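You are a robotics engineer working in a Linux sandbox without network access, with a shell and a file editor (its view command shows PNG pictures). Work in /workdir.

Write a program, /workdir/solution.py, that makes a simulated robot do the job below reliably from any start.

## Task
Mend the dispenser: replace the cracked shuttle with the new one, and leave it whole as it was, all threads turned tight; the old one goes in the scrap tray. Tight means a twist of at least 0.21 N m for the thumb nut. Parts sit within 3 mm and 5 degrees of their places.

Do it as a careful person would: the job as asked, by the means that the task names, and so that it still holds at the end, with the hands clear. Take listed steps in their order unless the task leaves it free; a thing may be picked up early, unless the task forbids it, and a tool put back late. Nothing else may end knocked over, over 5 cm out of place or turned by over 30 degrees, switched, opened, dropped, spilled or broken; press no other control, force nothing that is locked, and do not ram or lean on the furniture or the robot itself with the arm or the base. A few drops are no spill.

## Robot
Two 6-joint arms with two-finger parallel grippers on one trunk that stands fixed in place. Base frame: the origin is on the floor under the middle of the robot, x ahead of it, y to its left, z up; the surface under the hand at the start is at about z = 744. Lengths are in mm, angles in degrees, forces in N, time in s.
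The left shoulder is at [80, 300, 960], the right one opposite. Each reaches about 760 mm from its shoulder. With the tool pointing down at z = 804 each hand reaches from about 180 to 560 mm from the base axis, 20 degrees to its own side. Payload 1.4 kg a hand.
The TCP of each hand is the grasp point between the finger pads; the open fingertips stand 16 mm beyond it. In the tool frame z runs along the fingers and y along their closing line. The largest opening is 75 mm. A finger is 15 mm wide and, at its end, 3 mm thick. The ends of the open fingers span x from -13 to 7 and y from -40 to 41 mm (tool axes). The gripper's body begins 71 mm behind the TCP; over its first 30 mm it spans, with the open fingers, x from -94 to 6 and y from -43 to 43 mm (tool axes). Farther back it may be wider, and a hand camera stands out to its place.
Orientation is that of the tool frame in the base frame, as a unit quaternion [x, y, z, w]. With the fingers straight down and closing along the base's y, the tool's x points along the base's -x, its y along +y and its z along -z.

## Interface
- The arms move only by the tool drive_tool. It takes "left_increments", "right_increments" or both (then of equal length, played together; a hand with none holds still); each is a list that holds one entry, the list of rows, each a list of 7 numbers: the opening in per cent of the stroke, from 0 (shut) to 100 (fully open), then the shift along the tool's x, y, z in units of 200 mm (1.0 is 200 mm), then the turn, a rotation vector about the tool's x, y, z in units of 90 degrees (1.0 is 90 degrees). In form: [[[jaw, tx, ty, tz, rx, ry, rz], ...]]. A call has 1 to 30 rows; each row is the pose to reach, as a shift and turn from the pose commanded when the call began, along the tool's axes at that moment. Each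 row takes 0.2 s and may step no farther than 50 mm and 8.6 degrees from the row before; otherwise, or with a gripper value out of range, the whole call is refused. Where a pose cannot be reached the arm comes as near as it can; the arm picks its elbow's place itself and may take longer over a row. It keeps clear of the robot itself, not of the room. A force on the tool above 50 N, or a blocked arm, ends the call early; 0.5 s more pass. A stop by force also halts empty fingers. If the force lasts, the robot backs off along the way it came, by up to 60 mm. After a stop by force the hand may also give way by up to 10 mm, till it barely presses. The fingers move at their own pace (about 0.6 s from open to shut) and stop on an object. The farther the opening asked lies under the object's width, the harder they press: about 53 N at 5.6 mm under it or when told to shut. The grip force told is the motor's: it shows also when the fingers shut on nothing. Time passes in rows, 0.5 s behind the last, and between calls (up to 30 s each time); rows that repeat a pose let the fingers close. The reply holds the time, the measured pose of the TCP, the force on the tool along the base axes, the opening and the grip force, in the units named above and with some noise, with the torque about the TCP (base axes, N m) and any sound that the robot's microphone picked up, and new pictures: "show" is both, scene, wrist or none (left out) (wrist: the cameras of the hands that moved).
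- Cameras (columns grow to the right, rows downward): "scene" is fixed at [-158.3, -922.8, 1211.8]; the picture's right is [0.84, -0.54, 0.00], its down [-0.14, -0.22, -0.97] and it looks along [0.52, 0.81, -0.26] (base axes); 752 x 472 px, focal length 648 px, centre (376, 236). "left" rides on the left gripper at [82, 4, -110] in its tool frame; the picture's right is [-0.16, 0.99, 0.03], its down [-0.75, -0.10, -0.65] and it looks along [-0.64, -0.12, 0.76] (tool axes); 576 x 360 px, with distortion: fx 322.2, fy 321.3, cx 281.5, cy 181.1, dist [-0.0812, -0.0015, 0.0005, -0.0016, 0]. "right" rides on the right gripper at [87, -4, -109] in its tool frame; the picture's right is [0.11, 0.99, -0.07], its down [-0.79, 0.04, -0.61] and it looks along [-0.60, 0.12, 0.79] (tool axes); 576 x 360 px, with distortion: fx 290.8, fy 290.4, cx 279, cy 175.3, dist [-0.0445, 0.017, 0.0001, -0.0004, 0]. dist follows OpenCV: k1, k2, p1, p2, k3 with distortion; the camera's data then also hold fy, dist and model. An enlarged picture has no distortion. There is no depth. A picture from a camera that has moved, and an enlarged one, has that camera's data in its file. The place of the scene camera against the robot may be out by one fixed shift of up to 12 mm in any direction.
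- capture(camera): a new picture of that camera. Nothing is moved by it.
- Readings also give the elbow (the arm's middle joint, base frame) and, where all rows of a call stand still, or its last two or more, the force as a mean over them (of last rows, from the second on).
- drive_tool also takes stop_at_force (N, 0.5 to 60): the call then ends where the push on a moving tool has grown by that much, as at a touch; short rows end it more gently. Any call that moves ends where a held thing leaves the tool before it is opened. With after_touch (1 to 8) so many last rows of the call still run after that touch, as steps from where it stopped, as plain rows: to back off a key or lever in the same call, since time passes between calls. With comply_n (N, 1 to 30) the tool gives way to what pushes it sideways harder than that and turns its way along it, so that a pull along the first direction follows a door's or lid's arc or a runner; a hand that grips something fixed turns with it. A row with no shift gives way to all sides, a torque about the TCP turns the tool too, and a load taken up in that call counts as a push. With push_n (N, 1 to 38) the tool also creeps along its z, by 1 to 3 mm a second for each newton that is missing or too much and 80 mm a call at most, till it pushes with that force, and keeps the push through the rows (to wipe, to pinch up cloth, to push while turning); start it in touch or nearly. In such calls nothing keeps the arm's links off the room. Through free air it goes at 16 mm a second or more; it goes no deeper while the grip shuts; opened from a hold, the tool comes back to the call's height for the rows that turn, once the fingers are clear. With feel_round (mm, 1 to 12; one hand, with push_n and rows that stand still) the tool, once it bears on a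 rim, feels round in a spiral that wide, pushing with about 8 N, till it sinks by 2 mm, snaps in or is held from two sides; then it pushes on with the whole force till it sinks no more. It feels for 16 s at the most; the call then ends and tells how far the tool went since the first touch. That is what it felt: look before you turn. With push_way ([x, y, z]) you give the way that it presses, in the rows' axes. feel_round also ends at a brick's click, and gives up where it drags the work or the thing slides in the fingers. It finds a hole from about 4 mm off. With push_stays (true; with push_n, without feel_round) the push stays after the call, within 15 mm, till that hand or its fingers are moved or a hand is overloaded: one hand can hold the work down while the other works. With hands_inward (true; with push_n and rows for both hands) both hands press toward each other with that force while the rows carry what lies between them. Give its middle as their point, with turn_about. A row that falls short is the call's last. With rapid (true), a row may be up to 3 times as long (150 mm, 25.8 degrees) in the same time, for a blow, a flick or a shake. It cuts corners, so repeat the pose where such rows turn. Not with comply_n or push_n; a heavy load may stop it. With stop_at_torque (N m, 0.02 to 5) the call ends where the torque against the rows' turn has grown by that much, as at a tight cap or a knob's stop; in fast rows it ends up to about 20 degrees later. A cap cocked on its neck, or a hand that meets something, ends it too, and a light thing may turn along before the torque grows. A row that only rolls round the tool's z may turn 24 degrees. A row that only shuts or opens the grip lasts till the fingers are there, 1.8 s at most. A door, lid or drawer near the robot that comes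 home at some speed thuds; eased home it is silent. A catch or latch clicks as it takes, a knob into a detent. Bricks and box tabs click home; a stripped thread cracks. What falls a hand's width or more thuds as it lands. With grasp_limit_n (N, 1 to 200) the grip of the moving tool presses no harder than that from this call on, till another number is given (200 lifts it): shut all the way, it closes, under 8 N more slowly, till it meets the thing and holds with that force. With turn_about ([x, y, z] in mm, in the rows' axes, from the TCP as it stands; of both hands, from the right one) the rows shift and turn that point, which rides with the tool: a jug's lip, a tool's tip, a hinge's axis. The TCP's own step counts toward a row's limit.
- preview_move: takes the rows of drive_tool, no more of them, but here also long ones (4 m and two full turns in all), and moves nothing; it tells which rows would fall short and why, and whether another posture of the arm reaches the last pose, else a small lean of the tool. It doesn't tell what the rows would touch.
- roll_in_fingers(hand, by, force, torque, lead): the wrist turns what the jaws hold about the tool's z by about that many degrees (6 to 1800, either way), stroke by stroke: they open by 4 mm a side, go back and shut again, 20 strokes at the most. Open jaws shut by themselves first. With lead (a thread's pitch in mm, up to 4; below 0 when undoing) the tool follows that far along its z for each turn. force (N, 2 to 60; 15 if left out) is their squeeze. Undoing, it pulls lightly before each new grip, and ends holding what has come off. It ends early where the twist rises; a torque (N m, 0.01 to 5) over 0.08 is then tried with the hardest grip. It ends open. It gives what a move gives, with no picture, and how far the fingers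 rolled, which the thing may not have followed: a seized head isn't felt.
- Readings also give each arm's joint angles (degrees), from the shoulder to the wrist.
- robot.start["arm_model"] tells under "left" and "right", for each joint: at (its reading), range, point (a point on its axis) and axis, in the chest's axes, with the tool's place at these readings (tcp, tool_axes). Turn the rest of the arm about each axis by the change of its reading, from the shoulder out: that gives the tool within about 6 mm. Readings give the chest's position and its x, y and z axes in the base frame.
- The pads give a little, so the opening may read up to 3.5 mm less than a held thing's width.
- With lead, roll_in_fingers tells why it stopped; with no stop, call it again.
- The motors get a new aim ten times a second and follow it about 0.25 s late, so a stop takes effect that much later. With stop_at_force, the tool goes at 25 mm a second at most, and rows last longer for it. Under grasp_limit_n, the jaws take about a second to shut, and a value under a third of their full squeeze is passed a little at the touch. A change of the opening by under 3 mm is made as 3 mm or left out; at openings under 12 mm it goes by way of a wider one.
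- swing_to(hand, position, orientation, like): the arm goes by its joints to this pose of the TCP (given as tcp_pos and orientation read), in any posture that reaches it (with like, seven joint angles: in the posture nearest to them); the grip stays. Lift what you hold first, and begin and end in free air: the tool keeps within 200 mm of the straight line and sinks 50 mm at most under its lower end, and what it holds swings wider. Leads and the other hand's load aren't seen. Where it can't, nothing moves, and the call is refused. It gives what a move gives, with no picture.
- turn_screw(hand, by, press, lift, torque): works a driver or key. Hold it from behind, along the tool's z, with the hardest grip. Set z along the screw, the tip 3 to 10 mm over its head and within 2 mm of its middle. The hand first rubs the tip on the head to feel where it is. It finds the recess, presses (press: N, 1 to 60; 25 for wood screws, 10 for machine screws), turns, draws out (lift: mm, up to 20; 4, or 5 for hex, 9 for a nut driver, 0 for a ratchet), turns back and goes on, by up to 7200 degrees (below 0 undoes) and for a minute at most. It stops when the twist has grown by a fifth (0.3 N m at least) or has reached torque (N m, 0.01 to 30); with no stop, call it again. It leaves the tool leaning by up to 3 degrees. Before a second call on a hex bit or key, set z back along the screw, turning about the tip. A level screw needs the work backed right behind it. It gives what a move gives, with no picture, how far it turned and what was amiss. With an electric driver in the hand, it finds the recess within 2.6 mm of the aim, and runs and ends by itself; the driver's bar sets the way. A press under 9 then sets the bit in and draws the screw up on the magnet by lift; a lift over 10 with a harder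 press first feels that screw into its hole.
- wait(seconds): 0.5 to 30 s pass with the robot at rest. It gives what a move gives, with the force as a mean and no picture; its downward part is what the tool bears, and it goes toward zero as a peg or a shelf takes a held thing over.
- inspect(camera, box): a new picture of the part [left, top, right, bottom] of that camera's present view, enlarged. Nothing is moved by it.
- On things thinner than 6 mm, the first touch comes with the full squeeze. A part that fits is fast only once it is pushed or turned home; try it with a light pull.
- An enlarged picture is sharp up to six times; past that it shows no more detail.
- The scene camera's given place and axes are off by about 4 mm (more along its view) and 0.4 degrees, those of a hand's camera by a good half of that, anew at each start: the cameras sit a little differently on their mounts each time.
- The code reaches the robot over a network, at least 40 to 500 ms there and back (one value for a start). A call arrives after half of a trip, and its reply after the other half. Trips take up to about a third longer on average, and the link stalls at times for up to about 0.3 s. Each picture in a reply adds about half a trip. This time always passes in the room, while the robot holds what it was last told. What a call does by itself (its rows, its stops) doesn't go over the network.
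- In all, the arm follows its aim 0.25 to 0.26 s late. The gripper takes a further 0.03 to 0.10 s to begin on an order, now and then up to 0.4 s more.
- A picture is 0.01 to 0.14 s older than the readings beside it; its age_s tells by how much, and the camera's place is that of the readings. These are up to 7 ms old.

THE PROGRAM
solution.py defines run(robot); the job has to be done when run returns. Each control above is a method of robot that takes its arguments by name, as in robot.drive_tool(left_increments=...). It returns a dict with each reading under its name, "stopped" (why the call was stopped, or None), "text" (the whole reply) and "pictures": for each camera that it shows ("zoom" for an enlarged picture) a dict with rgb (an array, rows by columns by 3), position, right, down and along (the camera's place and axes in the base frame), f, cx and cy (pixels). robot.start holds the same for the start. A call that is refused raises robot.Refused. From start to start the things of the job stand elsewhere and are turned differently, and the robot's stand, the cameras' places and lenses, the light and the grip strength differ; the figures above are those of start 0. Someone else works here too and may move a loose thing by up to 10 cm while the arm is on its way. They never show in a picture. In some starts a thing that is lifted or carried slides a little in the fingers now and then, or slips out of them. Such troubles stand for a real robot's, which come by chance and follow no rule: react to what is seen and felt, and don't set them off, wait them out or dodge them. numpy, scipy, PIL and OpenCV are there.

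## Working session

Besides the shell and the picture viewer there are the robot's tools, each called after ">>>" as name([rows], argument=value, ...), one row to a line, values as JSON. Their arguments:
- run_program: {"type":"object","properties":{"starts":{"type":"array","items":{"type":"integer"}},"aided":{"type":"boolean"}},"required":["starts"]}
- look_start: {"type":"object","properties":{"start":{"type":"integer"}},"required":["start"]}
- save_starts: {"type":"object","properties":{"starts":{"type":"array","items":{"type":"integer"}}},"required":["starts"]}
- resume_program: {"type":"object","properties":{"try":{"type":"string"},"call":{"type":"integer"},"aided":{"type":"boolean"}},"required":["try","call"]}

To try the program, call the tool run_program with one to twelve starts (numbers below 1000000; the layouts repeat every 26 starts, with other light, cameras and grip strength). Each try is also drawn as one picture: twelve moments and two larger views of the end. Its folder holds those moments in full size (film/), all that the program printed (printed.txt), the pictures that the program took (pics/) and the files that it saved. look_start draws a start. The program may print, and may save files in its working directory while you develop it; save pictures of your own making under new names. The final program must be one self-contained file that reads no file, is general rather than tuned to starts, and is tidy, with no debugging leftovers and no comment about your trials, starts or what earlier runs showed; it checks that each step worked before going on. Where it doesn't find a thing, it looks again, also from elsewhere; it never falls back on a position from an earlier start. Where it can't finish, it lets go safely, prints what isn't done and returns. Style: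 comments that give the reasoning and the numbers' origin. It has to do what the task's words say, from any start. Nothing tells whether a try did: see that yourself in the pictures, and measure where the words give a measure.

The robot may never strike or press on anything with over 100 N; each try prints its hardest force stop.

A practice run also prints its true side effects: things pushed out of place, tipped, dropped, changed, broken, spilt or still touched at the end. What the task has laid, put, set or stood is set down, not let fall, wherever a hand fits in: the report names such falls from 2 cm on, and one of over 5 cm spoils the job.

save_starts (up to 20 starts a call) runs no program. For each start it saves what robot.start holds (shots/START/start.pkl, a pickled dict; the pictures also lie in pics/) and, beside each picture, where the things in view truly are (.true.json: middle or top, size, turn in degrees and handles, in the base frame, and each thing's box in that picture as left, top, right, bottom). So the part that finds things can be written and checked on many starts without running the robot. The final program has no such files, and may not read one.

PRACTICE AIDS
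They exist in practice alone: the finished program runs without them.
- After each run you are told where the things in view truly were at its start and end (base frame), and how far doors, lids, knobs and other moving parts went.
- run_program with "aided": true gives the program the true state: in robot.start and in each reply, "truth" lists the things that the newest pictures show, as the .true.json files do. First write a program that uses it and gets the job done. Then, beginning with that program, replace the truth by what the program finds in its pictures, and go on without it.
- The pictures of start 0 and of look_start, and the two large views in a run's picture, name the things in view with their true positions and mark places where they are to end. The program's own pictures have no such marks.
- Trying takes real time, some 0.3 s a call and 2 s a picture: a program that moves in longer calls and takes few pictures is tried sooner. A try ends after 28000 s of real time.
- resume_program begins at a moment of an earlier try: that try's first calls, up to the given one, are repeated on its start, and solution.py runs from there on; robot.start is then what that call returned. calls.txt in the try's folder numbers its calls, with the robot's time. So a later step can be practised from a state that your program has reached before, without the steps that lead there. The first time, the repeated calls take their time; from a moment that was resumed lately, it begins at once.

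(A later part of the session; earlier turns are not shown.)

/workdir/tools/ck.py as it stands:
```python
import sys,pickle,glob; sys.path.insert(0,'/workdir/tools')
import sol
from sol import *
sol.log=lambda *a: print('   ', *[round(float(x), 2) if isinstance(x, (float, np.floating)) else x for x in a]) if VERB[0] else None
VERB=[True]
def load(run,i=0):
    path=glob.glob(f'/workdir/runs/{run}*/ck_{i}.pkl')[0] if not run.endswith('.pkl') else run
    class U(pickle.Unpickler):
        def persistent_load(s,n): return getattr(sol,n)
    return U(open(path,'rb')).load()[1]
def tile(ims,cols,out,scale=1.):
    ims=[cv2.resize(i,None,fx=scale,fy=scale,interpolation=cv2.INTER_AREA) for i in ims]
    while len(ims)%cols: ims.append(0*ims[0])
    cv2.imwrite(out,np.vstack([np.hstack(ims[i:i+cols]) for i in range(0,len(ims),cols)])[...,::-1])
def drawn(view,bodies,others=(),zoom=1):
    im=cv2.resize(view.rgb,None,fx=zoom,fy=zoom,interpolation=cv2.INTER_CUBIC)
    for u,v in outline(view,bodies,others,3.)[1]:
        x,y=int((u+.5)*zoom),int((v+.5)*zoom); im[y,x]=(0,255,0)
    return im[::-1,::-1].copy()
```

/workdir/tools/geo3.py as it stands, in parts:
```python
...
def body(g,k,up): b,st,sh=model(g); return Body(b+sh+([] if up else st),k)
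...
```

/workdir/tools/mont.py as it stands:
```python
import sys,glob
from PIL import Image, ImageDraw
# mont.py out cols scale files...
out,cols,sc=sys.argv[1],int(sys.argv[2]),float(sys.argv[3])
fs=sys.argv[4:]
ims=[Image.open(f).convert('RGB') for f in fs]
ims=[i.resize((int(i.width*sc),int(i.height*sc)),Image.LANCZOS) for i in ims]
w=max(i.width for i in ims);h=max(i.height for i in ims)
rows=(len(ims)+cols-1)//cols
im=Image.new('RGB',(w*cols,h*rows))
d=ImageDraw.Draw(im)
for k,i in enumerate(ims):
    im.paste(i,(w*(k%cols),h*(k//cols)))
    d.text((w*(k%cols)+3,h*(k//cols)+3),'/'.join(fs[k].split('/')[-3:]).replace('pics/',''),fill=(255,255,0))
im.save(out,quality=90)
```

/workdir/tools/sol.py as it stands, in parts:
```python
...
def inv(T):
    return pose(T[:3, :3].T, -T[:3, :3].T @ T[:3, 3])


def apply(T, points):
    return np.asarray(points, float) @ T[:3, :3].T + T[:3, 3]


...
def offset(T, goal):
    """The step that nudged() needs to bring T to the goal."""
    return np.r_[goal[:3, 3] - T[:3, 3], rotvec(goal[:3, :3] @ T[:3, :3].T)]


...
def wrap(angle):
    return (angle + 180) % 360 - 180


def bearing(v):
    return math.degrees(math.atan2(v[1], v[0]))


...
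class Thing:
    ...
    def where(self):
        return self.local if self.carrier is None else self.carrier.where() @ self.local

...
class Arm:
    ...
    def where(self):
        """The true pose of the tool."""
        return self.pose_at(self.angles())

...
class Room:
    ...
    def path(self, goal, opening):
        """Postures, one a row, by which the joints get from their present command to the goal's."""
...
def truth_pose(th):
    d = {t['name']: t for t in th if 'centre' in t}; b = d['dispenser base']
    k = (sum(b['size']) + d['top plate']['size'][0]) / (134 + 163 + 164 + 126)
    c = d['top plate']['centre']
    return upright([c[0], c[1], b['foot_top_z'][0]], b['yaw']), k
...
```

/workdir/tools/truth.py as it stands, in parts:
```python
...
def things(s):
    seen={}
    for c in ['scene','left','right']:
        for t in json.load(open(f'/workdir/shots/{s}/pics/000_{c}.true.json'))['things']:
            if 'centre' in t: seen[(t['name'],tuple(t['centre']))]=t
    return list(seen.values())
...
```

>>> run_program(starts=[1,2,3,4,5,6,7,8,9,10,11,12], aided=true)

```text
start 1: the program ran to its end; ended at 58 s after 35 calls; force stops 0; side effects: none; picture: runs/015_start1/film.png
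truly, at the start (base frame, mm): dispenser base middle [506.0, 147.0, 816.0], turned -97.0 degrees; shuttle middle [642.0, 201.0, 752.0], turned 18.0 degrees; guide plate middle [511.0, 146.0, 805.0], turned -97.0 degrees; pink hopper cone middle [511.0, 146.0, 814.0], turned -97.0 degrees; hopper tube middle [511.0, 146.0, 842.0], turned -97.0 degrees; top plate middle [511.0, 146.0, 885.0], turned -97.0 degrees; thumb nut middle [517.0, 194.0, 890.0], turned -97.0 degrees; thumb nut middle [506.0, 99.0, 890.0], turned -97.0 degrees; cracked shuttle middle [514.0, 146.0, 800.0], turned -97.0 degrees; scrap tray top [542.0, -167.0, 742.0], turned -73.0 degrees; scrap tray middle [542.0, -167.0, 753.0], turned -73.0 degrees; folded pink t-shirt middle [499.0, -558.0, 768.0], turned -89.0 degrees; folded pink t-shirt middle [503.0, -565.0, 748.0], turned -91.0 degrees
truly, at the end (base frame, mm): dispenser base middle [506.0, 147.0, 816.0], turned -97.0 degrees; shuttle middle [642.0, 201.0, 752.0], turned 18.0 degrees; guide plate middle [511.0, 146.0, 805.0], turned -97.0 degrees; pink hopper cone middle [511.0, 146.0, 814.0], turned -97.0 degrees; hopper tube middle [511.0, 146.0, 842.0], turned -97.0 degrees; top plate middle [511.0, 146.0, 885.0], turned -97.0 degrees; thumb nut middle [517.0, 194.0, 890.0], turned -97.0 degrees; thumb nut middle [506.0, 99.0, 890.0], turned -97.0 degrees; cracked shuttle middle [514.0, 146.0, 800.0], turned -97.0 degrees; scrap tray top [542.0, -167.0, 742.0], turned -73.0 degrees; folded pink t-shirt middle [499.0, -558.0, 768.0], turned -89.0 degrees; folded pink t-shirt middle [503.0, -565.0, 748.0], turned -91.0 degrees
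Done; size 0.945 real 86

start 2: the program ran to its end; ended at 70 s after 35 calls; force stops 0; side effects: none; picture: runs/015_start2/film.png
truly, at the start (base frame, mm): dispenser base middle [535.0, 145.0, 823.0], turned -127.0 degrees; shuttle middle [527.0, -105.0, 761.0], turned -94.0 degrees; guide plate middle [539.0, 142.0, 812.0], turned -127.0 degrees; pink hopper cone middle [539.0, 142.0, 821.0], turned -127.0 degrees; top plate middle [539.0, 142.0, 890.0], turned -127.0 degrees; thumb nut middle [567.0, 179.0, 895.0], turned -127.0 degrees; thumb nut middle [511.0, 106.0, 895.0], turned -127.0 degrees; cracked shuttle middle [541.0, 141.0, 807.0], turned -127.0 degrees; scrap tray top [512.0, -236.0, 751.0], turned -87.0 degrees; scrap tray middle [512.0, -236.0, 762.0], turned -87.0 degrees; folded pink t-shirt middle [473.0, -671.0, 777.0], turned -88.0 degrees; folded pink t-shirt middle [477.0, -678.0, 757.0], turned -90.0 degrees; spinner leaflet middle [779.0, 358.0, 870.0], turned 91.0 degrees; dispenser leaflet middle [776.0, -73.0, 870.0], turned -81.0 degrees; kit leaflet middle [773.0, -516.0, 870.0], turned 110.0 degrees
truly, at the end (base frame, mm): dispenser base middle [535.0, 145.0, 823.0], turned -127.0 degrees; shuttle middle [527.0, -105.0, 761.0], turned -94.0 degrees; guide plate middle [539.0, 142.0, 812.0], turned -127.0 degrees; pink hopper cone middle [539.0, 142.0, 821.0], turned -127.0 degrees; hopper tube middle [539.0, 142.0, 848.0], turned -127.0 degrees; top plate middle [539.0, 142.0, 890.0], turned -127.0 degrees; thumb nut middle [567.0, 179.0, 895.0], turned -127.0 degrees; thumb nut middle [511.0, 106.0, 895.0], turned -127.0 degrees; cracked shuttle middle [541.0, 141.0, 807.0], turned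 -127.0 degrees; scrap tray top [512.0, -236.0, 751.0], turned -87.0 degrees; scrap tray middle [512.0, -236.0, 762.0], turned -87.0 degrees; folded pink t-shirt middle [473.0, -671.0, 777.0], turned -88.0 degrees
Done; size 0.926 real 84

start 3: the program ran to its end; ended at 61 s after 35 calls; force stops 0; side effects: none; picture: runs/015_start3/film.png
truly, at the start (base frame, mm): dispenser base middle [532.0, 180.0, 813.0], turned -73.0 degrees; shuttle middle [535.0, -27.0, 746.0], turned -84.0 degrees; guide plate middle [537.0, 182.0, 801.0], turned -73.0 degrees; pink hopper cone middle [537.0, 182.0, 811.0], turned -73.0 degrees; hopper tube middle [537.0, 182.0, 840.0], turned -73.0 degrees; top plate middle [537.0, 182.0, 885.0], turned -73.0 degrees; thumb nut middle [522.0, 230.0, 891.0], turned -73.0 degrees; thumb nut middle [552.0, 134.0, 891.0], turned -73.0 degrees; cracked shuttle middle [540.0, 183.0, 796.0], turned -73.0 degrees; scrap tray top [537.0, -222.0, 735.0], turned -76.0 degrees; scrap tray middle [537.0, -222.0, 746.0], turned -76.0 degrees; folded pink t-shirt middle [544.0, -633.0, 761.0], turned -84.0 degrees; folded pink t-shirt middle [548.0, -640.0, 741.0], turned -87.0 degrees
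truly, at the end (base frame, mm): dispenser base middle [532.0, 180.0, 813.0], turned -73.0 degrees; shuttle middle [535.0, -27.0, 746.0], turned -84.0 degrees; guide plate middle [537.0, 182.0, 801.0], turned -73.0 degrees; pink hopper cone middle [537.0, 182.0, 811.0], turned -73.0 degrees; hopper tube middle [537.0, 182.0, 840.0], turned -73.0 degrees; top plate middle [537.0, 182.0, 885.0], turned -73.0 degrees; thumb nut middle [522.0, 230.0, 891.0], turned -73.0 degrees; thumb nut middle [552.0, 134.0, 891.0], turned -73.0 degrees; cracked shuttle middle [540.0, 183.0, 796.0], turned -73.0 degrees; scrap tray top [537.0, -222.0, 735.0], turned -76.0 degrees; scrap tray middle [537.0, -222.0, 746.0], turned -76.0 degrees
Done; size 0.995 real 76

start 4: the program ran to its end; ended at 66 s after 35 calls; force stops 0; side effects: none; picture: runs/015_start4/film.png
truly, at the start (base frame, mm): dispenser base middle [466.0, 187.0, 820.0], turned -77.0 degrees; shuttle middle [391.0, -6.0, 751.0], turned 35.0 degrees; guide plate middle [471.0, 188.0, 809.0], turned -77.0 degrees; pink hopper cone middle [471.0, 188.0, 818.0], turned -77.0 degrees; hopper tube middle [471.0, 188.0, 849.0], turned -77.0 degrees; top plate middle [471.0, 188.0, 896.0], turned -77.0 degrees; thumb nut middle [459.0, 239.0, 901.0], turned -77.0 degrees; thumb nut middle [483.0, 138.0, 901.0], turned -77.0 degrees; cracked shuttle middle [474.0, 189.0, 803.0], turned -77.0 degrees; scrap tray top [478.0, -242.0, 739.0], turned -105.0 degrees; scrap tray middle [478.0, -242.0, 749.0], turned -105.0 degrees; folded pink t-shirt middle [397.0, -685.0, 745.0], turned -96.0 degrees; dispenser leaflet middle [764.0, -125.0, 874.0], turned -95.0 degrees; spinner leaflet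 middle [805.0, 314.0, 874.0], turned 85.0 degrees
truly, at the end (base frame, mm): dispenser base middle [466.0, 187.0, 820.0], turned -77.0 degrees; shuttle middle [391.0, -6.0, 751.0], turned 35.0 degrees; guide plate middle [471.0, 188.0, 809.0], turned -77.0 degrees; pink hopper cone middle [471.0, 188.0, 818.0], turned -77.0 degrees; hopper tube middle [471.0, 188.0, 849.0], turned -77.0 degrees; top plate middle [471.0, 188.0, 896.0], turned -77.0 degrees; thumb nut middle [459.0, 239.0, 901.0], turned -77.0 degrees; thumb nut middle [483.0, 138.0, 901.0], turned -77.0 degrees; cracked shuttle middle [474.0, 189.0, 803.0], turned -77.0 degrees; scrap tray top [478.0, -242.0, 739.0], turned -105.0 degrees; scrap tray middle [478.0, -242.0, 749.0], turned -105.0 degrees; folded pink t-shirt middle [393.0, -677.0, 765.0], turned -94.0 degrees; folded pink t-shirt middle [397.0, -685.0, 745.0], turned -96.0 degrees
Done; size 1.033 real 87

start 5: the program ran to its end; ended at 68 s after 72 calls; force stops 0; side effects: none; picture: runs/015_start5/film.png
truly, at the start (base frame, mm): dispenser base middle [486.0, 252.0, 826.0], turned -143.0 degrees; shuttle middle [437.0, -6.0, 764.0], turned 146.0 degrees; guide plate middle [489.0, 248.0, 815.0], turned -143.0 degrees; pink hopper cone middle [489.0, 248.0, 824.0], turned -143.0 degrees; hopper tube middle [489.0, 248.0, 852.0], turned -143.0 degrees; top plate middle [489.0, 248.0, 894.0], turned -143.0 degrees; thumb nut middle [526.0, 276.0, 899.0], turned -143.0 degrees; thumb nut middle [451.0, 220.0, 899.0], turned -143.0 degrees; cracked shuttle middle [490.0, 245.0, 810.0], turned -143.0 degrees; scrap tray middle [540.0, -163.0, 765.0], turned -73.0 degrees; folded pink t-shirt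 middle [534.0, -556.0, 780.0], turned -83.0 degrees; folded pink t-shirt middle [539.0, -563.0, 760.0], turned -85.0 degrees; spinner leaflet middle [744.0, 496.0, 883.0], turned 96.0 degrees
truly, at the end (base frame, mm): dispenser base middle [486.0, 252.0, 826.0], turned -143.0 degrees; shuttle middle [437.0, -6.0, 764.0], turned 146.0 degrees; guide plate middle [489.0, 248.0, 815.0], turned -143.0 degrees; pink hopper cone middle [489.0, 248.0, 824.0], turned -143.0 degrees; hopper tube middle [489.0, 248.0, 852.0], turned -143.0 degrees; top plate middle [489.0, 248.0, 894.0], turned -143.0 degrees; thumb nut middle [526.0, 276.0, 899.0], turned -143.0 degrees; thumb nut middle [451.0, 220.0, 899.0], turned -143.0 degrees; cracked shuttle middle [490.0, 245.0, 810.0], turned -143.0 degrees; scrap tray top [540.0, -163.0, 754.0], turned -73.0 degrees; folded pink t-shirt middle [534.0, -556.0, 780.0], turned -83.0 degrees; folded pink t-shirt middle [539.0, -563.0, 760.0], turned -85.0 degrees; scrap tray middle [540.0, -163.0, 765.0], turned -73.0 degrees
Trouble in finding the things: the left arm stopped: it fell short.
Trouble in finding the things: the left arm stopped: it fell short.
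Trouble in finding the things: the left arm stopped: it fell short.
Trouble in finding the things: the left arm stopped: it fell short.
Trouble in finding the things: the left arm stopped: it fell short.
Not done finding the things

start 6: the program ran to its end; ended at 61 s after 35 calls; force stops 0; side effects: none; picture: runs/015_start6/film.png
truly, at the start (base frame, mm): dispenser base middle [536.0, 95.0, 812.0], turned -64.0 degrees; shuttle middle [355.0, 50.0, 748.0], turned -162.0 degrees; guide plate middle [541.0, 97.0, 801.0], turned -64.0 degrees; pink hopper cone middle [541.0, 97.0, 810.0], turned -64.0 degrees; hopper tube middle [541.0, 97.0, 839.0], turned -64.0 degrees; top plate middle [541.0, 97.0, 882.0], turned -64.0 degrees; thumb nut middle [519.0, 140.0, 887.0], turned -64.0 degrees; thumb nut middle [562.0, 54.0, 887.0], turned -64.0 degrees; cracked shuttle middle [543.0, 98.0, 796.0], turned -64.0 degrees; scrap tray top [476.0, -212.0, 737.0], turned -99.0 degrees; scrap tray middle [476.0, -212.0, 748.0], turned -99.0 degrees
truly, at the end (base frame, mm): dispenser base middle [536.0, 95.0, 812.0], turned -64.0 degrees; shuttle middle [355.0, 50.0, 748.0], turned -162.0 degrees; guide plate middle [541.0, 97.0, 801.0], turned -64.0 degrees; pink hopper cone middle [541.0, 97.0, 810.0], turned -64.0 degrees; hopper tube middle [541.0, 97.0, 839.0], turned -64.0 degrees; top plate middle [541.0, 97.0, 882.0], turned -64.0 degrees; thumb nut middle [519.0, 140.0, 887.0], turned -64.0 degrees; thumb nut middle [562.0, 54.0, 887.0], turned -64.0 degrees; cracked shuttle middle [543.0, 98.0, 796.0], turned -64.0 degrees; scrap tray top [476.0, -212.0, 737.0], turned -99.0 degrees; scrap tray middle [476.0, -212.0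, 748.0], turned -99.0 degrees; folded pink t-shirt middle [486.0, -633.0, 763.0], turned -84.0 degrees; folded pink t-shirt middle [491.0, -640.0, 743.0], turned -87.0 degrees
Done; size 0.956 real 75

start 7: the program ran to its end; ended at 58 s after 35 calls; force stops 0; side effects: none; picture: runs/015_start7/film.png
truly, at the start (base frame, mm): dispenser base middle [532.0, 144.0, 824.0], turned -91.0 degrees; shuttle middle [482.0, -33.0, 754.0], turned -140.0 degrees; guide plate middle [537.0, 144.0, 812.0], turned -91.0 degrees; pink hopper cone middle [537.0, 144.0, 822.0], turned -91.0 degrees; hopper tube middle [537.0, 144.0, 853.0], turned -91.0 degrees; top plate middle [537.0, 144.0, 901.0], turned -91.0 degrees; thumb nut middle [539.0, 196.0, 907.0], turned -91.0 degrees; thumb nut middle [536.0, 91.0, 907.0], turned -91.0 degrees; cracked shuttle middle [541.0, 144.0, 806.0], turned -91.0 degrees; scrap tray top [514.0, -184.0, 741.0], turned -102.0 degrees; scrap tray middle [514.0, -184.0, 752.0], turned -102.0 degrees; folded pink t-shirt middle [482.0, -597.0, 768.0], turned -89.0 degrees; folded pink t-shirt middle [486.0, -605.0, 748.0], turned -92.0 degrees; kit leaflet middle [766.0, -482.0, 876.0], turned 103.0 degrees
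truly, at the end (base frame, mm): dispenser base middle [532.0, 144.0, 824.0], turned -91.0 degrees; shuttle middle [482.0, -33.0, 754.0], turned -140.0 degrees; guide plate middle [537.0, 144.0, 812.0], turned -91.0 degrees; pink hopper cone middle [537.0, 144.0, 822.0], turned -91.0 degrees; hopper tube middle [537.0, 144.0, 853.0], turned -91.0 degrees; top plate middle [537.0, 144.0, 901.0], turned -91.0 degrees; thumb nut middle [539.0, 196.0, 907.0], turned -91.0 degrees; thumb nut middle [536.0, 91.0, 907.0], turned -91.0 degrees; cracked shuttle middle [541.0, 144.0, 806.0], turned -91.0 degrees; scrap tray top [514.0, -184.0, 741.0], turned -102.0 degrees; folded pink t-shirt middle [482.0, -597.0, 768.0], turned -89.0 degrees; folded pink t-shirt middle [486.0, -605.0, 748.0], turned -92.0 degrees; scrap tray middle [514.0, -184.0, 752.0], turned -102.0 degrees
Done; size 1.055 real 80

start 8: the program ran to its end; ended at 63 s after 35 calls; force stops 0; side effects: none; picture: runs/015_start8/film.png
truly, at the start (base frame, mm): dispenser base middle [453.0, 181.0, 827.0], turned -63.0 degrees; shuttle middle [396.0, 0.0, 757.0], turned -149.0 degrees; guide plate middle [458.0, 184.0, 815.0], turned -63.0 degrees; pink hopper cone middle [458.0, 184.0, 825.0], turned -63.0 degrees; hopper tube middle [458.0, 184.0, 856.0], turned -63.0 degrees; top plate middle [458.0, 184.0, 903.0], turned -63.0 degrees; thumb nut middle [434.0, 231.0, 909.0], turned -63.0 degrees; thumb nut middle [482.0, 138.0, 909.0], turned -63.0 degrees; cracked shuttle middle [461.0, 186.0, 809.0], turned -63.0 degrees; scrap tray top [406.0, -152.0, 745.0], turned -108.0 degrees; scrap tray middle [406.0, -152.0, 756.0], turned -108.0 degrees; folded pink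 t-shirt middle [319.0, -586.0, 771.0], turned -94.0 degrees; kit leaflet middle [616.0, -521.0, 877.0], turned 70.0 degrees; folded pink t-shirt middle [322.0, -593.0, 751.0], turned -97.0 degrees; spinner leaflet middle [736.0, 403.0, 877.0], turned 85.0 degrees; dispenser leaflet middle [692.0, -35.0, 877.0], turned -95.0 degrees
truly, at the end (base frame, mm): dispenser base middle [453.0, 181.0, 827.0], turned -63.0 degrees; shuttle middle [396.0, 0.0, 757.0], turned -149.0 degrees; guide plate middle [458.0, 184.0, 815.0], turned -63.0 degrees; pink hopper cone middle [458.0, 184.0, 825.0], turned -63.0 degrees; hopper tube middle [458.0, 184.0, 856.0], turned -63.0 degrees; top plate middle [458.0, 184.0, 903.0], turned -63.0 degrees; thumb nut middle [434.0, 231.0, 909.0], turned -63.0 degrees; thumb nut middle [482.0, 138.0, 909.0], turned -63.0 degrees; cracked shuttle middle [461.0, 186.0, 809.0], turned -63.0 degrees; scrap tray top [406.0, -152.0, 745.0], turned -108.0 degrees; folded pink t-shirt middle [319.0, -586.0, 771.0], turned -94.0 degrees; folded pink t-shirt middle [322.0, -593.0, 751.0], turned -97.0 degrees; scrap tray middle [406.0, -152.0, 756.0], turned -108.0 degrees
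Done; size 1.04 real 88

start 9: the program ran to its end; ended at 54 s after 35 calls; force stops 0; side effects: none; picture: runs/015_start9/film.png
truly, at the start (base frame, mm): dispenser base middle [461.0, 255.0, 830.0], turned -4.0 degrees; shuttle middle [582.0, 75.0, 764.0], turned -7.0 degrees; guide plate middle [462.0, 260.0, 819.0], turned -4.0 degrees; pink hopper cone middle [462.0, 260.0, 828.0], turned -4.0 degrees; hopper tube middle [462.0, 260.0, 857.0], turned -4.0 degrees; top plate middle [462.0, 260.0, 901.0], turned -4.0 degrees; thumb nut middle [413.0, 264.0, 906.0], turned -4.0 degrees; thumb nut middle [510.0, 256.0, 906.0], turned -4.0 degrees; cracked shuttle middle [462.0, 263.0, 813.0], turned -4.0 degrees; scrap tray top [425.0, 19.0, 753.0], turned -104.0 degrees; folded pink t-shirt middle [469.0, -579.0, 779.0], turned -88.0 degrees; folded pink t-shirt middle [473.0, -587.0, 759.0], turned -90.0 degrees; scrap tray middle [425.0, 19.0, 763.0], turned -104.0 degrees
truly, at the end (base frame, mm): dispenser base middle [461.0, 255.0, 830.0], turned -4.0 degrees; shuttle middle [582.0, 75.0, 764.0], turned -7.0 degrees; guide plate middle [462.0, 260.0, 819.0], turned -4.0 degrees; pink hopper cone middle [462.0, 260.0, 828.0], turned -4.0 degrees; hopper tube middle [462.0, 260.0, 857.0], turned -4.0 degrees; top plate middle [462.0, 260.0, 901.0], turned -4.0 degrees; thumb nut middle [413.0, 264.0, 906.0], turned -4.0 degrees; thumb nut middle [510.0, 256.0, 906.0], turned -4.0 degrees; cracked shuttle middle [462.0, 263.0, 813.0], turned -4.0 degrees; scrap tray top [425.0, 19.0, 753.0], turned -104.0 degrees; folded pink t-shirt middle [469.0, -579.0, 779.0], turned -88.0 degrees; folded pink t-shirt middle [473.0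, -587.0, 759.0], turned -90.0 degrees
Done; size 0.971 real 60

start 10: the program ran to its end; ended at 366 s after 222 calls; force stops 0; side effects: none; picture: runs/015_start10/film.png
truly, at the start (base frame, mm): dispenser base middle [503.0, 87.0, 830.0], turned -113.0 degrees; shuttle middle [544.0, -119.0, 763.0], turned 125.0 degrees; guide plate middle [508.0, 85.0, 819.0], turned -113.0 degrees; pink hopper cone middle [508.0, 85.0, 828.0], turned -113.0 degrees; hopper tube middle [508.0, 85.0, 858.0], turned -113.0 degrees; top plate middle [508.0, 85.0, 903.0], turned -113.0 degrees; thumb nut middle [528.0, 131.0, 908.0], turned -113.0 degrees; thumb nut middle [489.0, 39.0, 908.0], turned -113.0 degrees; cracked shuttle middle [511.0, 84.0, 813.0], turned -113.0 degrees; scrap tray top [569.0, -261.0, 752.0], turned -97.0 degrees; scrap tray middle [569.0, -261.0, 764.0], turned -97.0 degrees; folded pink t-shirt middle [533.0, -680.0, 778.0], turned -86.0 degrees; spinner leaflet middle [808.0, 357.0, 887.0], turned 93.0 degrees; folded pink t-shirt middle [538.0, -688.0, 758.0], turned -89.0 degrees
truly, at the end (base frame, mm): dispenser base middle [503.0, 87.0, 830.0], turned -113.0 degrees; shuttle middle [544.0, -119.0, 763.0], turned 125.0 degrees; guide plate middle [508.0, 85.0, 819.0], turned -113.0 degrees; pink hopper cone middle [508.0, 85.0, 828.0], turned -113.0 degrees; hopper tube middle [508.0, 85.0, 858.0], turned -113.0 degrees; top plate middle [508.0, 85.0, 903.0], turned -113.0 degrees; thumb nut middle [528.0, 131.0, 908.0], turned -113.0 degrees; thumb nut middle [489.0, 39.0, 908.0], turned -113.0 degrees; cracked shuttle middle [511.0, 84.0, 813.0], turned -113.0 degrees; scrap tray top [569.0, -261.0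, 752.0], turned -97.0 degrees; scrap tray middle [569.0, -261.0, 764.0], turned -97.0 degrees
Trouble in finding the things: the right arm can't reach [ 373. -127. 1037.].
Trouble in finding the things: the right arm can't reach [ 373. -127. 1037.].
Trouble in finding the things: the right arm can't reach [ 373. -127. 1037.].
Trouble in finding the things: the right arm can't reach [ 373. -127. 1037.].
Trouble in finding the things: the right arm can't reach [ 373. -127. 1036.].
Not done finding the things

start 11: the program ran to its end; ended at 63 s after 35 calls; force stops 0; side effects: none; picture: runs/015_start11/film.png
truly, at the start (base frame, mm): dispenser base middle [513.0, 182.0, 830.0], turned -110.0 degrees; shuttle middle [567.0, 0.0, 760.0], turned 33.0 degrees; guide plate middle [518.0, 180.0, 818.0], turned -110.0 degrees; pink hopper cone middle [518.0, 180.0, 828.0], turned -110.0 degrees; hopper tube middle [518.0, 180.0, 859.0], turned -110.0 degrees; top plate middle [518.0, 180.0, 906.0], turned -110.0 degrees; thumb nut middle [536.0, 230.0, 912.0], turned -110.0 degrees; thumb nut middle [501.0, 131.0, 912.0], turned -110.0 degrees; cracked shuttle middle [521.0, 179.0, 812.0], turned -110.0 degrees; scrap tray top [491.0, -174.0, 748.0], turned -93.0 degrees; scrap tray middle [491.0, -174.0, 759.0], turned -93.0 degrees; folded pink t-shirt middle [411.0, -600.0, 774.0], turned -94.0 degrees; folded pink t-shirt middle [414.0, -608.0, 754.0], turned -97.0 degrees; kit leaflet middle [778.0, -495.0, 867.0], turned 84.0 degrees; dispenser leaflet middle [764.0, -45.0, 867.0], turned -89.0 degrees
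truly, at the end (base frame, mm): dispenser base middle [513.0, 182.0, 830.0], turned -110.0 degrees; shuttle middle [567.0, 0.0, 760.0], turned 33.0 degrees; guide plate middle [518.0, 180.0, 818.0], turned -110.0 degrees; pink hopper cone middle [518.0, 180.0, 828.0], turned -110.0 degrees; hopper tube middle [518.0, 180.0, 859.0], turned -110.0 degrees; top plate middle [518.0, 180.0, 906.0], turned -110.0 degrees; thumb nut middle [536.0, 230.0, 912.0], turned -110.0 degrees; thumb nut middle [501.0, 131.0, 912.0], turned -110.0 degrees; cracked shuttle middle [521.0, 179.0, 812.0], turned -110.0 degrees; scrap tray top [491.0, -174.0, 748.0], turned -93.0 degrees; folded pink t-shirt middle [411.0, -600.0, 774.0], turned -94.0 degrees; folded pink t-shirt middle [414.0, -608.0, 754.0], turned -97.0 degrees; scrap tray middle [491.0, -174.0, 759.0], turned -93.0 degrees
Done; size 1.046 real 83

start 12: the program ran to its end; ended at 16 s after 17 calls; force stops 0; side effects: none; picture: runs/015_start12/film.png
truly, at the start (base frame, mm): dispenser base middle [405.0, 291.0, 811.0], turned -101.0 degrees; shuttle middle [353.0, 110.0, 748.0], turned 133.0 degrees; guide plate middle [410.0, 290.0, 800.0], turned -101.0 degrees; pink hopper cone middle [410.0, 290.0, 809.0], turned -101.0 degrees; hopper tube middle [410.0, 290.0, 837.0], turned -101.0 degrees; top plate middle [410.0, 290.0, 880.0], turned -101.0 degrees; thumb nut middle [420.0, 336.0, 885.0], turned -101.0 degrees; thumb nut middle [401.0, 244.0, 885.0], turned -101.0 degrees; cracked shuttle middle [413.0, 289.0, 795.0], turned -101.0 degrees; scrap tray top [399.0, -139.0, 738.0], turned -106.0 degrees; scrap tray middle [399.0, -139.0, 750.0], turned -106.0 degrees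; folded pink t-shirt middle [331.0, -562.0, 764.0], turned -91.0 degrees; folded pink t-shirt middle [335.0, -569.0, 744.0], turned -94.0 degrees; kit leaflet middle [657.0, -464.0, 872.0], turned 94.0 degrees; dispenser leaflet middle [676.0, 8.0, 872.0], turned -92.0 degrees
truly, at the end (base frame, mm): dispenser base middle [405.0, 291.0, 811.0], turned -101.0 degrees; shuttle middle [353.0, 110.0, 748.0], turned 133.0 degrees; guide plate middle [410.0, 290.0, 800.0], turned -101.0 degrees; pink hopper cone middle [410.0, 290.0, 809.0], turned -101.0 degrees; hopper tube middle [410.0, 290.0, 837.0], turned -101.0 degrees; top plate middle [410.0, 290.0, 880.0], turned -101.0 degrees; thumb nut middle [420.0, 336.0, 885.0], turned -101.0 degrees; thumb nut middle [401.0, 244.0, 885.0], turned -101.0 degrees; cracked shuttle middle [413.0, 289.0, 795.0], turned -101.0 degrees; scrap tray top [399.0, -139.0, 738.0], turned -106.0 degrees; folded pink t-shirt middle [331.0, -562.0, 764.0], turned -91.0 degrees; folded pink t-shirt middle [335.0, -569.0, 744.0], turned -94.0 degrees; scrap tray middle [399.0, -139.0, 750.0], turned -106.0 degrees
Trouble in finding the things: the left arm stopped: it fell short.
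Trouble in finding the things: the left arm stopped: it fell short.
Trouble in finding the things: the left arm stopped: it fell short.
Trouble in finding the things: the left arm stopped: it fell short.
Trouble in finding the things: the left arm stopped: it fell short.
Not done finding the things
```

```bash
cd /workdir; grep -m2 -B3 "TROUBLE" runs/015_start5/log.txt | head -5 | cut -c1-420; grep -m1 -B3 "TROUBLE" runs/015_start12/log.txt | cut -c1-420; grep -m1 -B12 "TROUBLE" runs/015_start10/log.txt | cut -c1-200 | sed 's/  */ /g'; cat > /tmp/a.py <<'EOF'
import sys; sys.path.insert(0,'/workdir/tools')
from ck import *
import truth
for r in sys.argv[1:]:
  for f in sorted(glob.glob(f'/workdir/runs/{r}_*/ck_0.pkl'),key=lambda f:int(f.split('start')[1].split('/')[0])):
    n=int(f.split('start')[1].split('/')[0]); j=load(f); th=truth.things(n)
    for x in pickle.load(open(f.replace('ck_0','rec'),'rb')): th+=[t for t in x[2].get('truth',[]) if 'centre' in t]
    T,k=truth_pose(th); d={t['name']:t for t in th}
    G=T@inv(j.base.where())
    sh=apply(G@j.new.where(),[0,3.25*k,0]); tr=(G@j.tray.where())[:3,3]
    print(n,'k',round(k,3),round((j.size/k-1)*100,2),'% n',len(j.kept[0]),'base',offset(T,j.base.where())[[0,1,2,5]].round(1),'sh',(sh-[*d['shuttle']['centre'][:2],T[2,3]]).round(1),round(wrap(bearing((G@j.new.where())[:3,0])-d['shuttle']['yaw']),1),'tray',(tr[:2]-d['scrap tray']['centre'][:2]).round(1), (np.ptp(j.tray.body.starts,axis=0)-d['scrap tray']['size']).round(1))
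EOF
python3 /tmp/a.py 015
```

```text
    path 2 25 25
    #13 drive L 5r rapid=True t13.7 p[358.4,161.2,1037.7] F[-1.1,-0.7,0.2] M[0.03,-0.01,0.07] w74.6 g0.0 
    #14 swing L like=[25.6, 19.4, 0.0, 67.8, 87.3, 89.8, -5.5] t14.4 p[358.5,161.4,1038.5] F[2.0,-0.4,1.9] M[0.0,0.02,-0.02] w74.6 g0.2 
    TROUBLE finding the things the left arm stopped: it fell short
--
    #1 swing L like=[-8.5, -14.7, 0.0, 107.1, 87.6, 90.4, -9.0] t0.8 p[214.0,331.1,1024.5] F[0.1,-0.3,1.1] M[-0.04,0.01,0.0] w75.1 g0.1 
    #2 drive L 1r rapid=True t1.6 p[206.0,330.7,1023.5] F[-0.1,-0.1,-0.7] M[0.02,-0.01,0.02] w75.1 g0.1 
    #3 swing L like=[-8.8, -16.5, 0.0, 108.7, 87.8, 90.4, -9.3] t2.4 p[206.2,330.5,1023.3] F[-0.5,-1.3,-0.1] M[0.0,0.03,-0.01] w75.1 g0.1 
    TROUBLE finding the things the left arm stopped: it fell short
 #40 cap left
 note scrap tray 0.0 None
 path 2 25 25
 #41 drive R 3r rapid=True t71.5 p[300.9,-242.8,1038.9] F[-5.2,-0.8,-4.0] M[-0.01,0.01,0.01] w15.1 g0.1 
 #42 cap right
 tray 0.25 [np.float64(60.0), np.float64(86.0)] 0.94 [56.3 86. 27. ] [ 570.88 -241.8 745.03] 84.82
 note scrap tray 0.55 (array([ 570.88, -241.8 , 745.03]), 84.82175377492135)
 path 2 25 25
 #43 drive L 5r rapid=True t74.6 p[386.8,101.2,1042.0] F[0.4,-0.3,-0.4] M[-0.14,-0.32,0.02] w75.1 g0.1 
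 #44 cap left
 tray 0.25 [np.float64(60.0), np.float64(92.0)] 0.71 [66. 87.5 25.5] [ 575.56 -231.18 746.58] 81.89
 note scrap tray 0.54 (array([ 575.56, -231.18, 746.58]), 81.88648736905877)
 TROUBLE finding the things the right arm can't reach [ 373. -127. 1037.]
1 k 0.951 -0.57 % n 10 base [-3.4 20.  -1.4  2.4] sh [ 6.  -3.  -5.8] -1.2 tray [-3.3 -0.6] [ -0.4 -11.    1. ]
2 k 0.927 -0.13 % n 10 base [ 11.9 -17.7  -4.6  -2.4] sh [ 4.7  0.9 -4.6] 0.9 tray [-5.2 -2.6] [-2.   5.6  6.7]
3 k 1.0 -0.48 % n 11 base [10.1  9.1 -4.2  1.3] sh [  9.3  -5.2 -12.1] 0.8 tray [-11.7  13.3] [14.  8.  0.]
4 k 1.036 -0.25 % n 13 base [ 0.9  5.5 -3.5  0.9] sh [-2.7 -0.1 -5.5] 0.2 tray [-7.8  2.7] [-15.6  -9.    3.5]
6 k 0.961 -0.51 % n 10 base [-3.6  7.6 -1.5  1. ] sh [-0.5  4.1  4.5] -0.3 tray [-5.5  4.9] [-16.6  -6.6   0.3]
7 k 1.055 0.0 % n 9 base [-2.2  2.  -6.3 -0.4] sh [ 2.8 -1.8 -1.8] -0.1 tray [ -7.1 -10.2] [6. 1. 2.]
8 k 1.048 -0.76 % n 11 base [-1.2  9.9 -1.4  2.1] sh [-1.9  0.6 -0.3] -1.0 tray [-3.3 -3.7] [ 1.6  2.  -0.5]
9 k 0.983 -1.22 % n 9 base [-1.3  8.3 -3.4  0.7] sh [ 8.   3.2 -6.2] -1.1 tray [3.  5.7] [-4.  -6.   1.2]
11 k 1.049 -0.3 % n 10 base [ 8.6 -5.4 -3.3 -0.5] sh [-5.9 -1.5 -9.2] 0.1 tray [-11.5  -0.4] [ 0. -5.  0.]
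```

```bash
cd /workdir && python3 - <<'EOF'
import pickle
for r,i in (('015_start5',12),('015_start12',1)):
    rec=pickle.load(open(f'runs/{r}/rec.pkl','rb'))
    print([l for l in rec[i][2]['text'].split('\n') if 'short' in l], rec[i][2]['stopped'])
EOF
ls runs/015_start10/pics | head -8; python3 tools/mont.py /tmp/m.jpg 3 0.9 $(ls runs/015_start10/pics/*.png | sed -n '4,7p;18,19p')
```

```text
['left hand out of reach, approached as far as the arm can: row 4 (row 4: joint 4 at its end (1 is at the shoulder); short by 10.0 mm and 3.0 degrees)'] None
['left hand out of reach, approached as far as the arm can: row 1 (row 1: joint 4 at its end (1 is at the shoulder); short by 5.0 mm and 0.0 degrees)'] None
000_left.json
000_left.png
000_right.json
000_right.png
000_scene.json
000_scene.png
007_left.json
007_left.png
```

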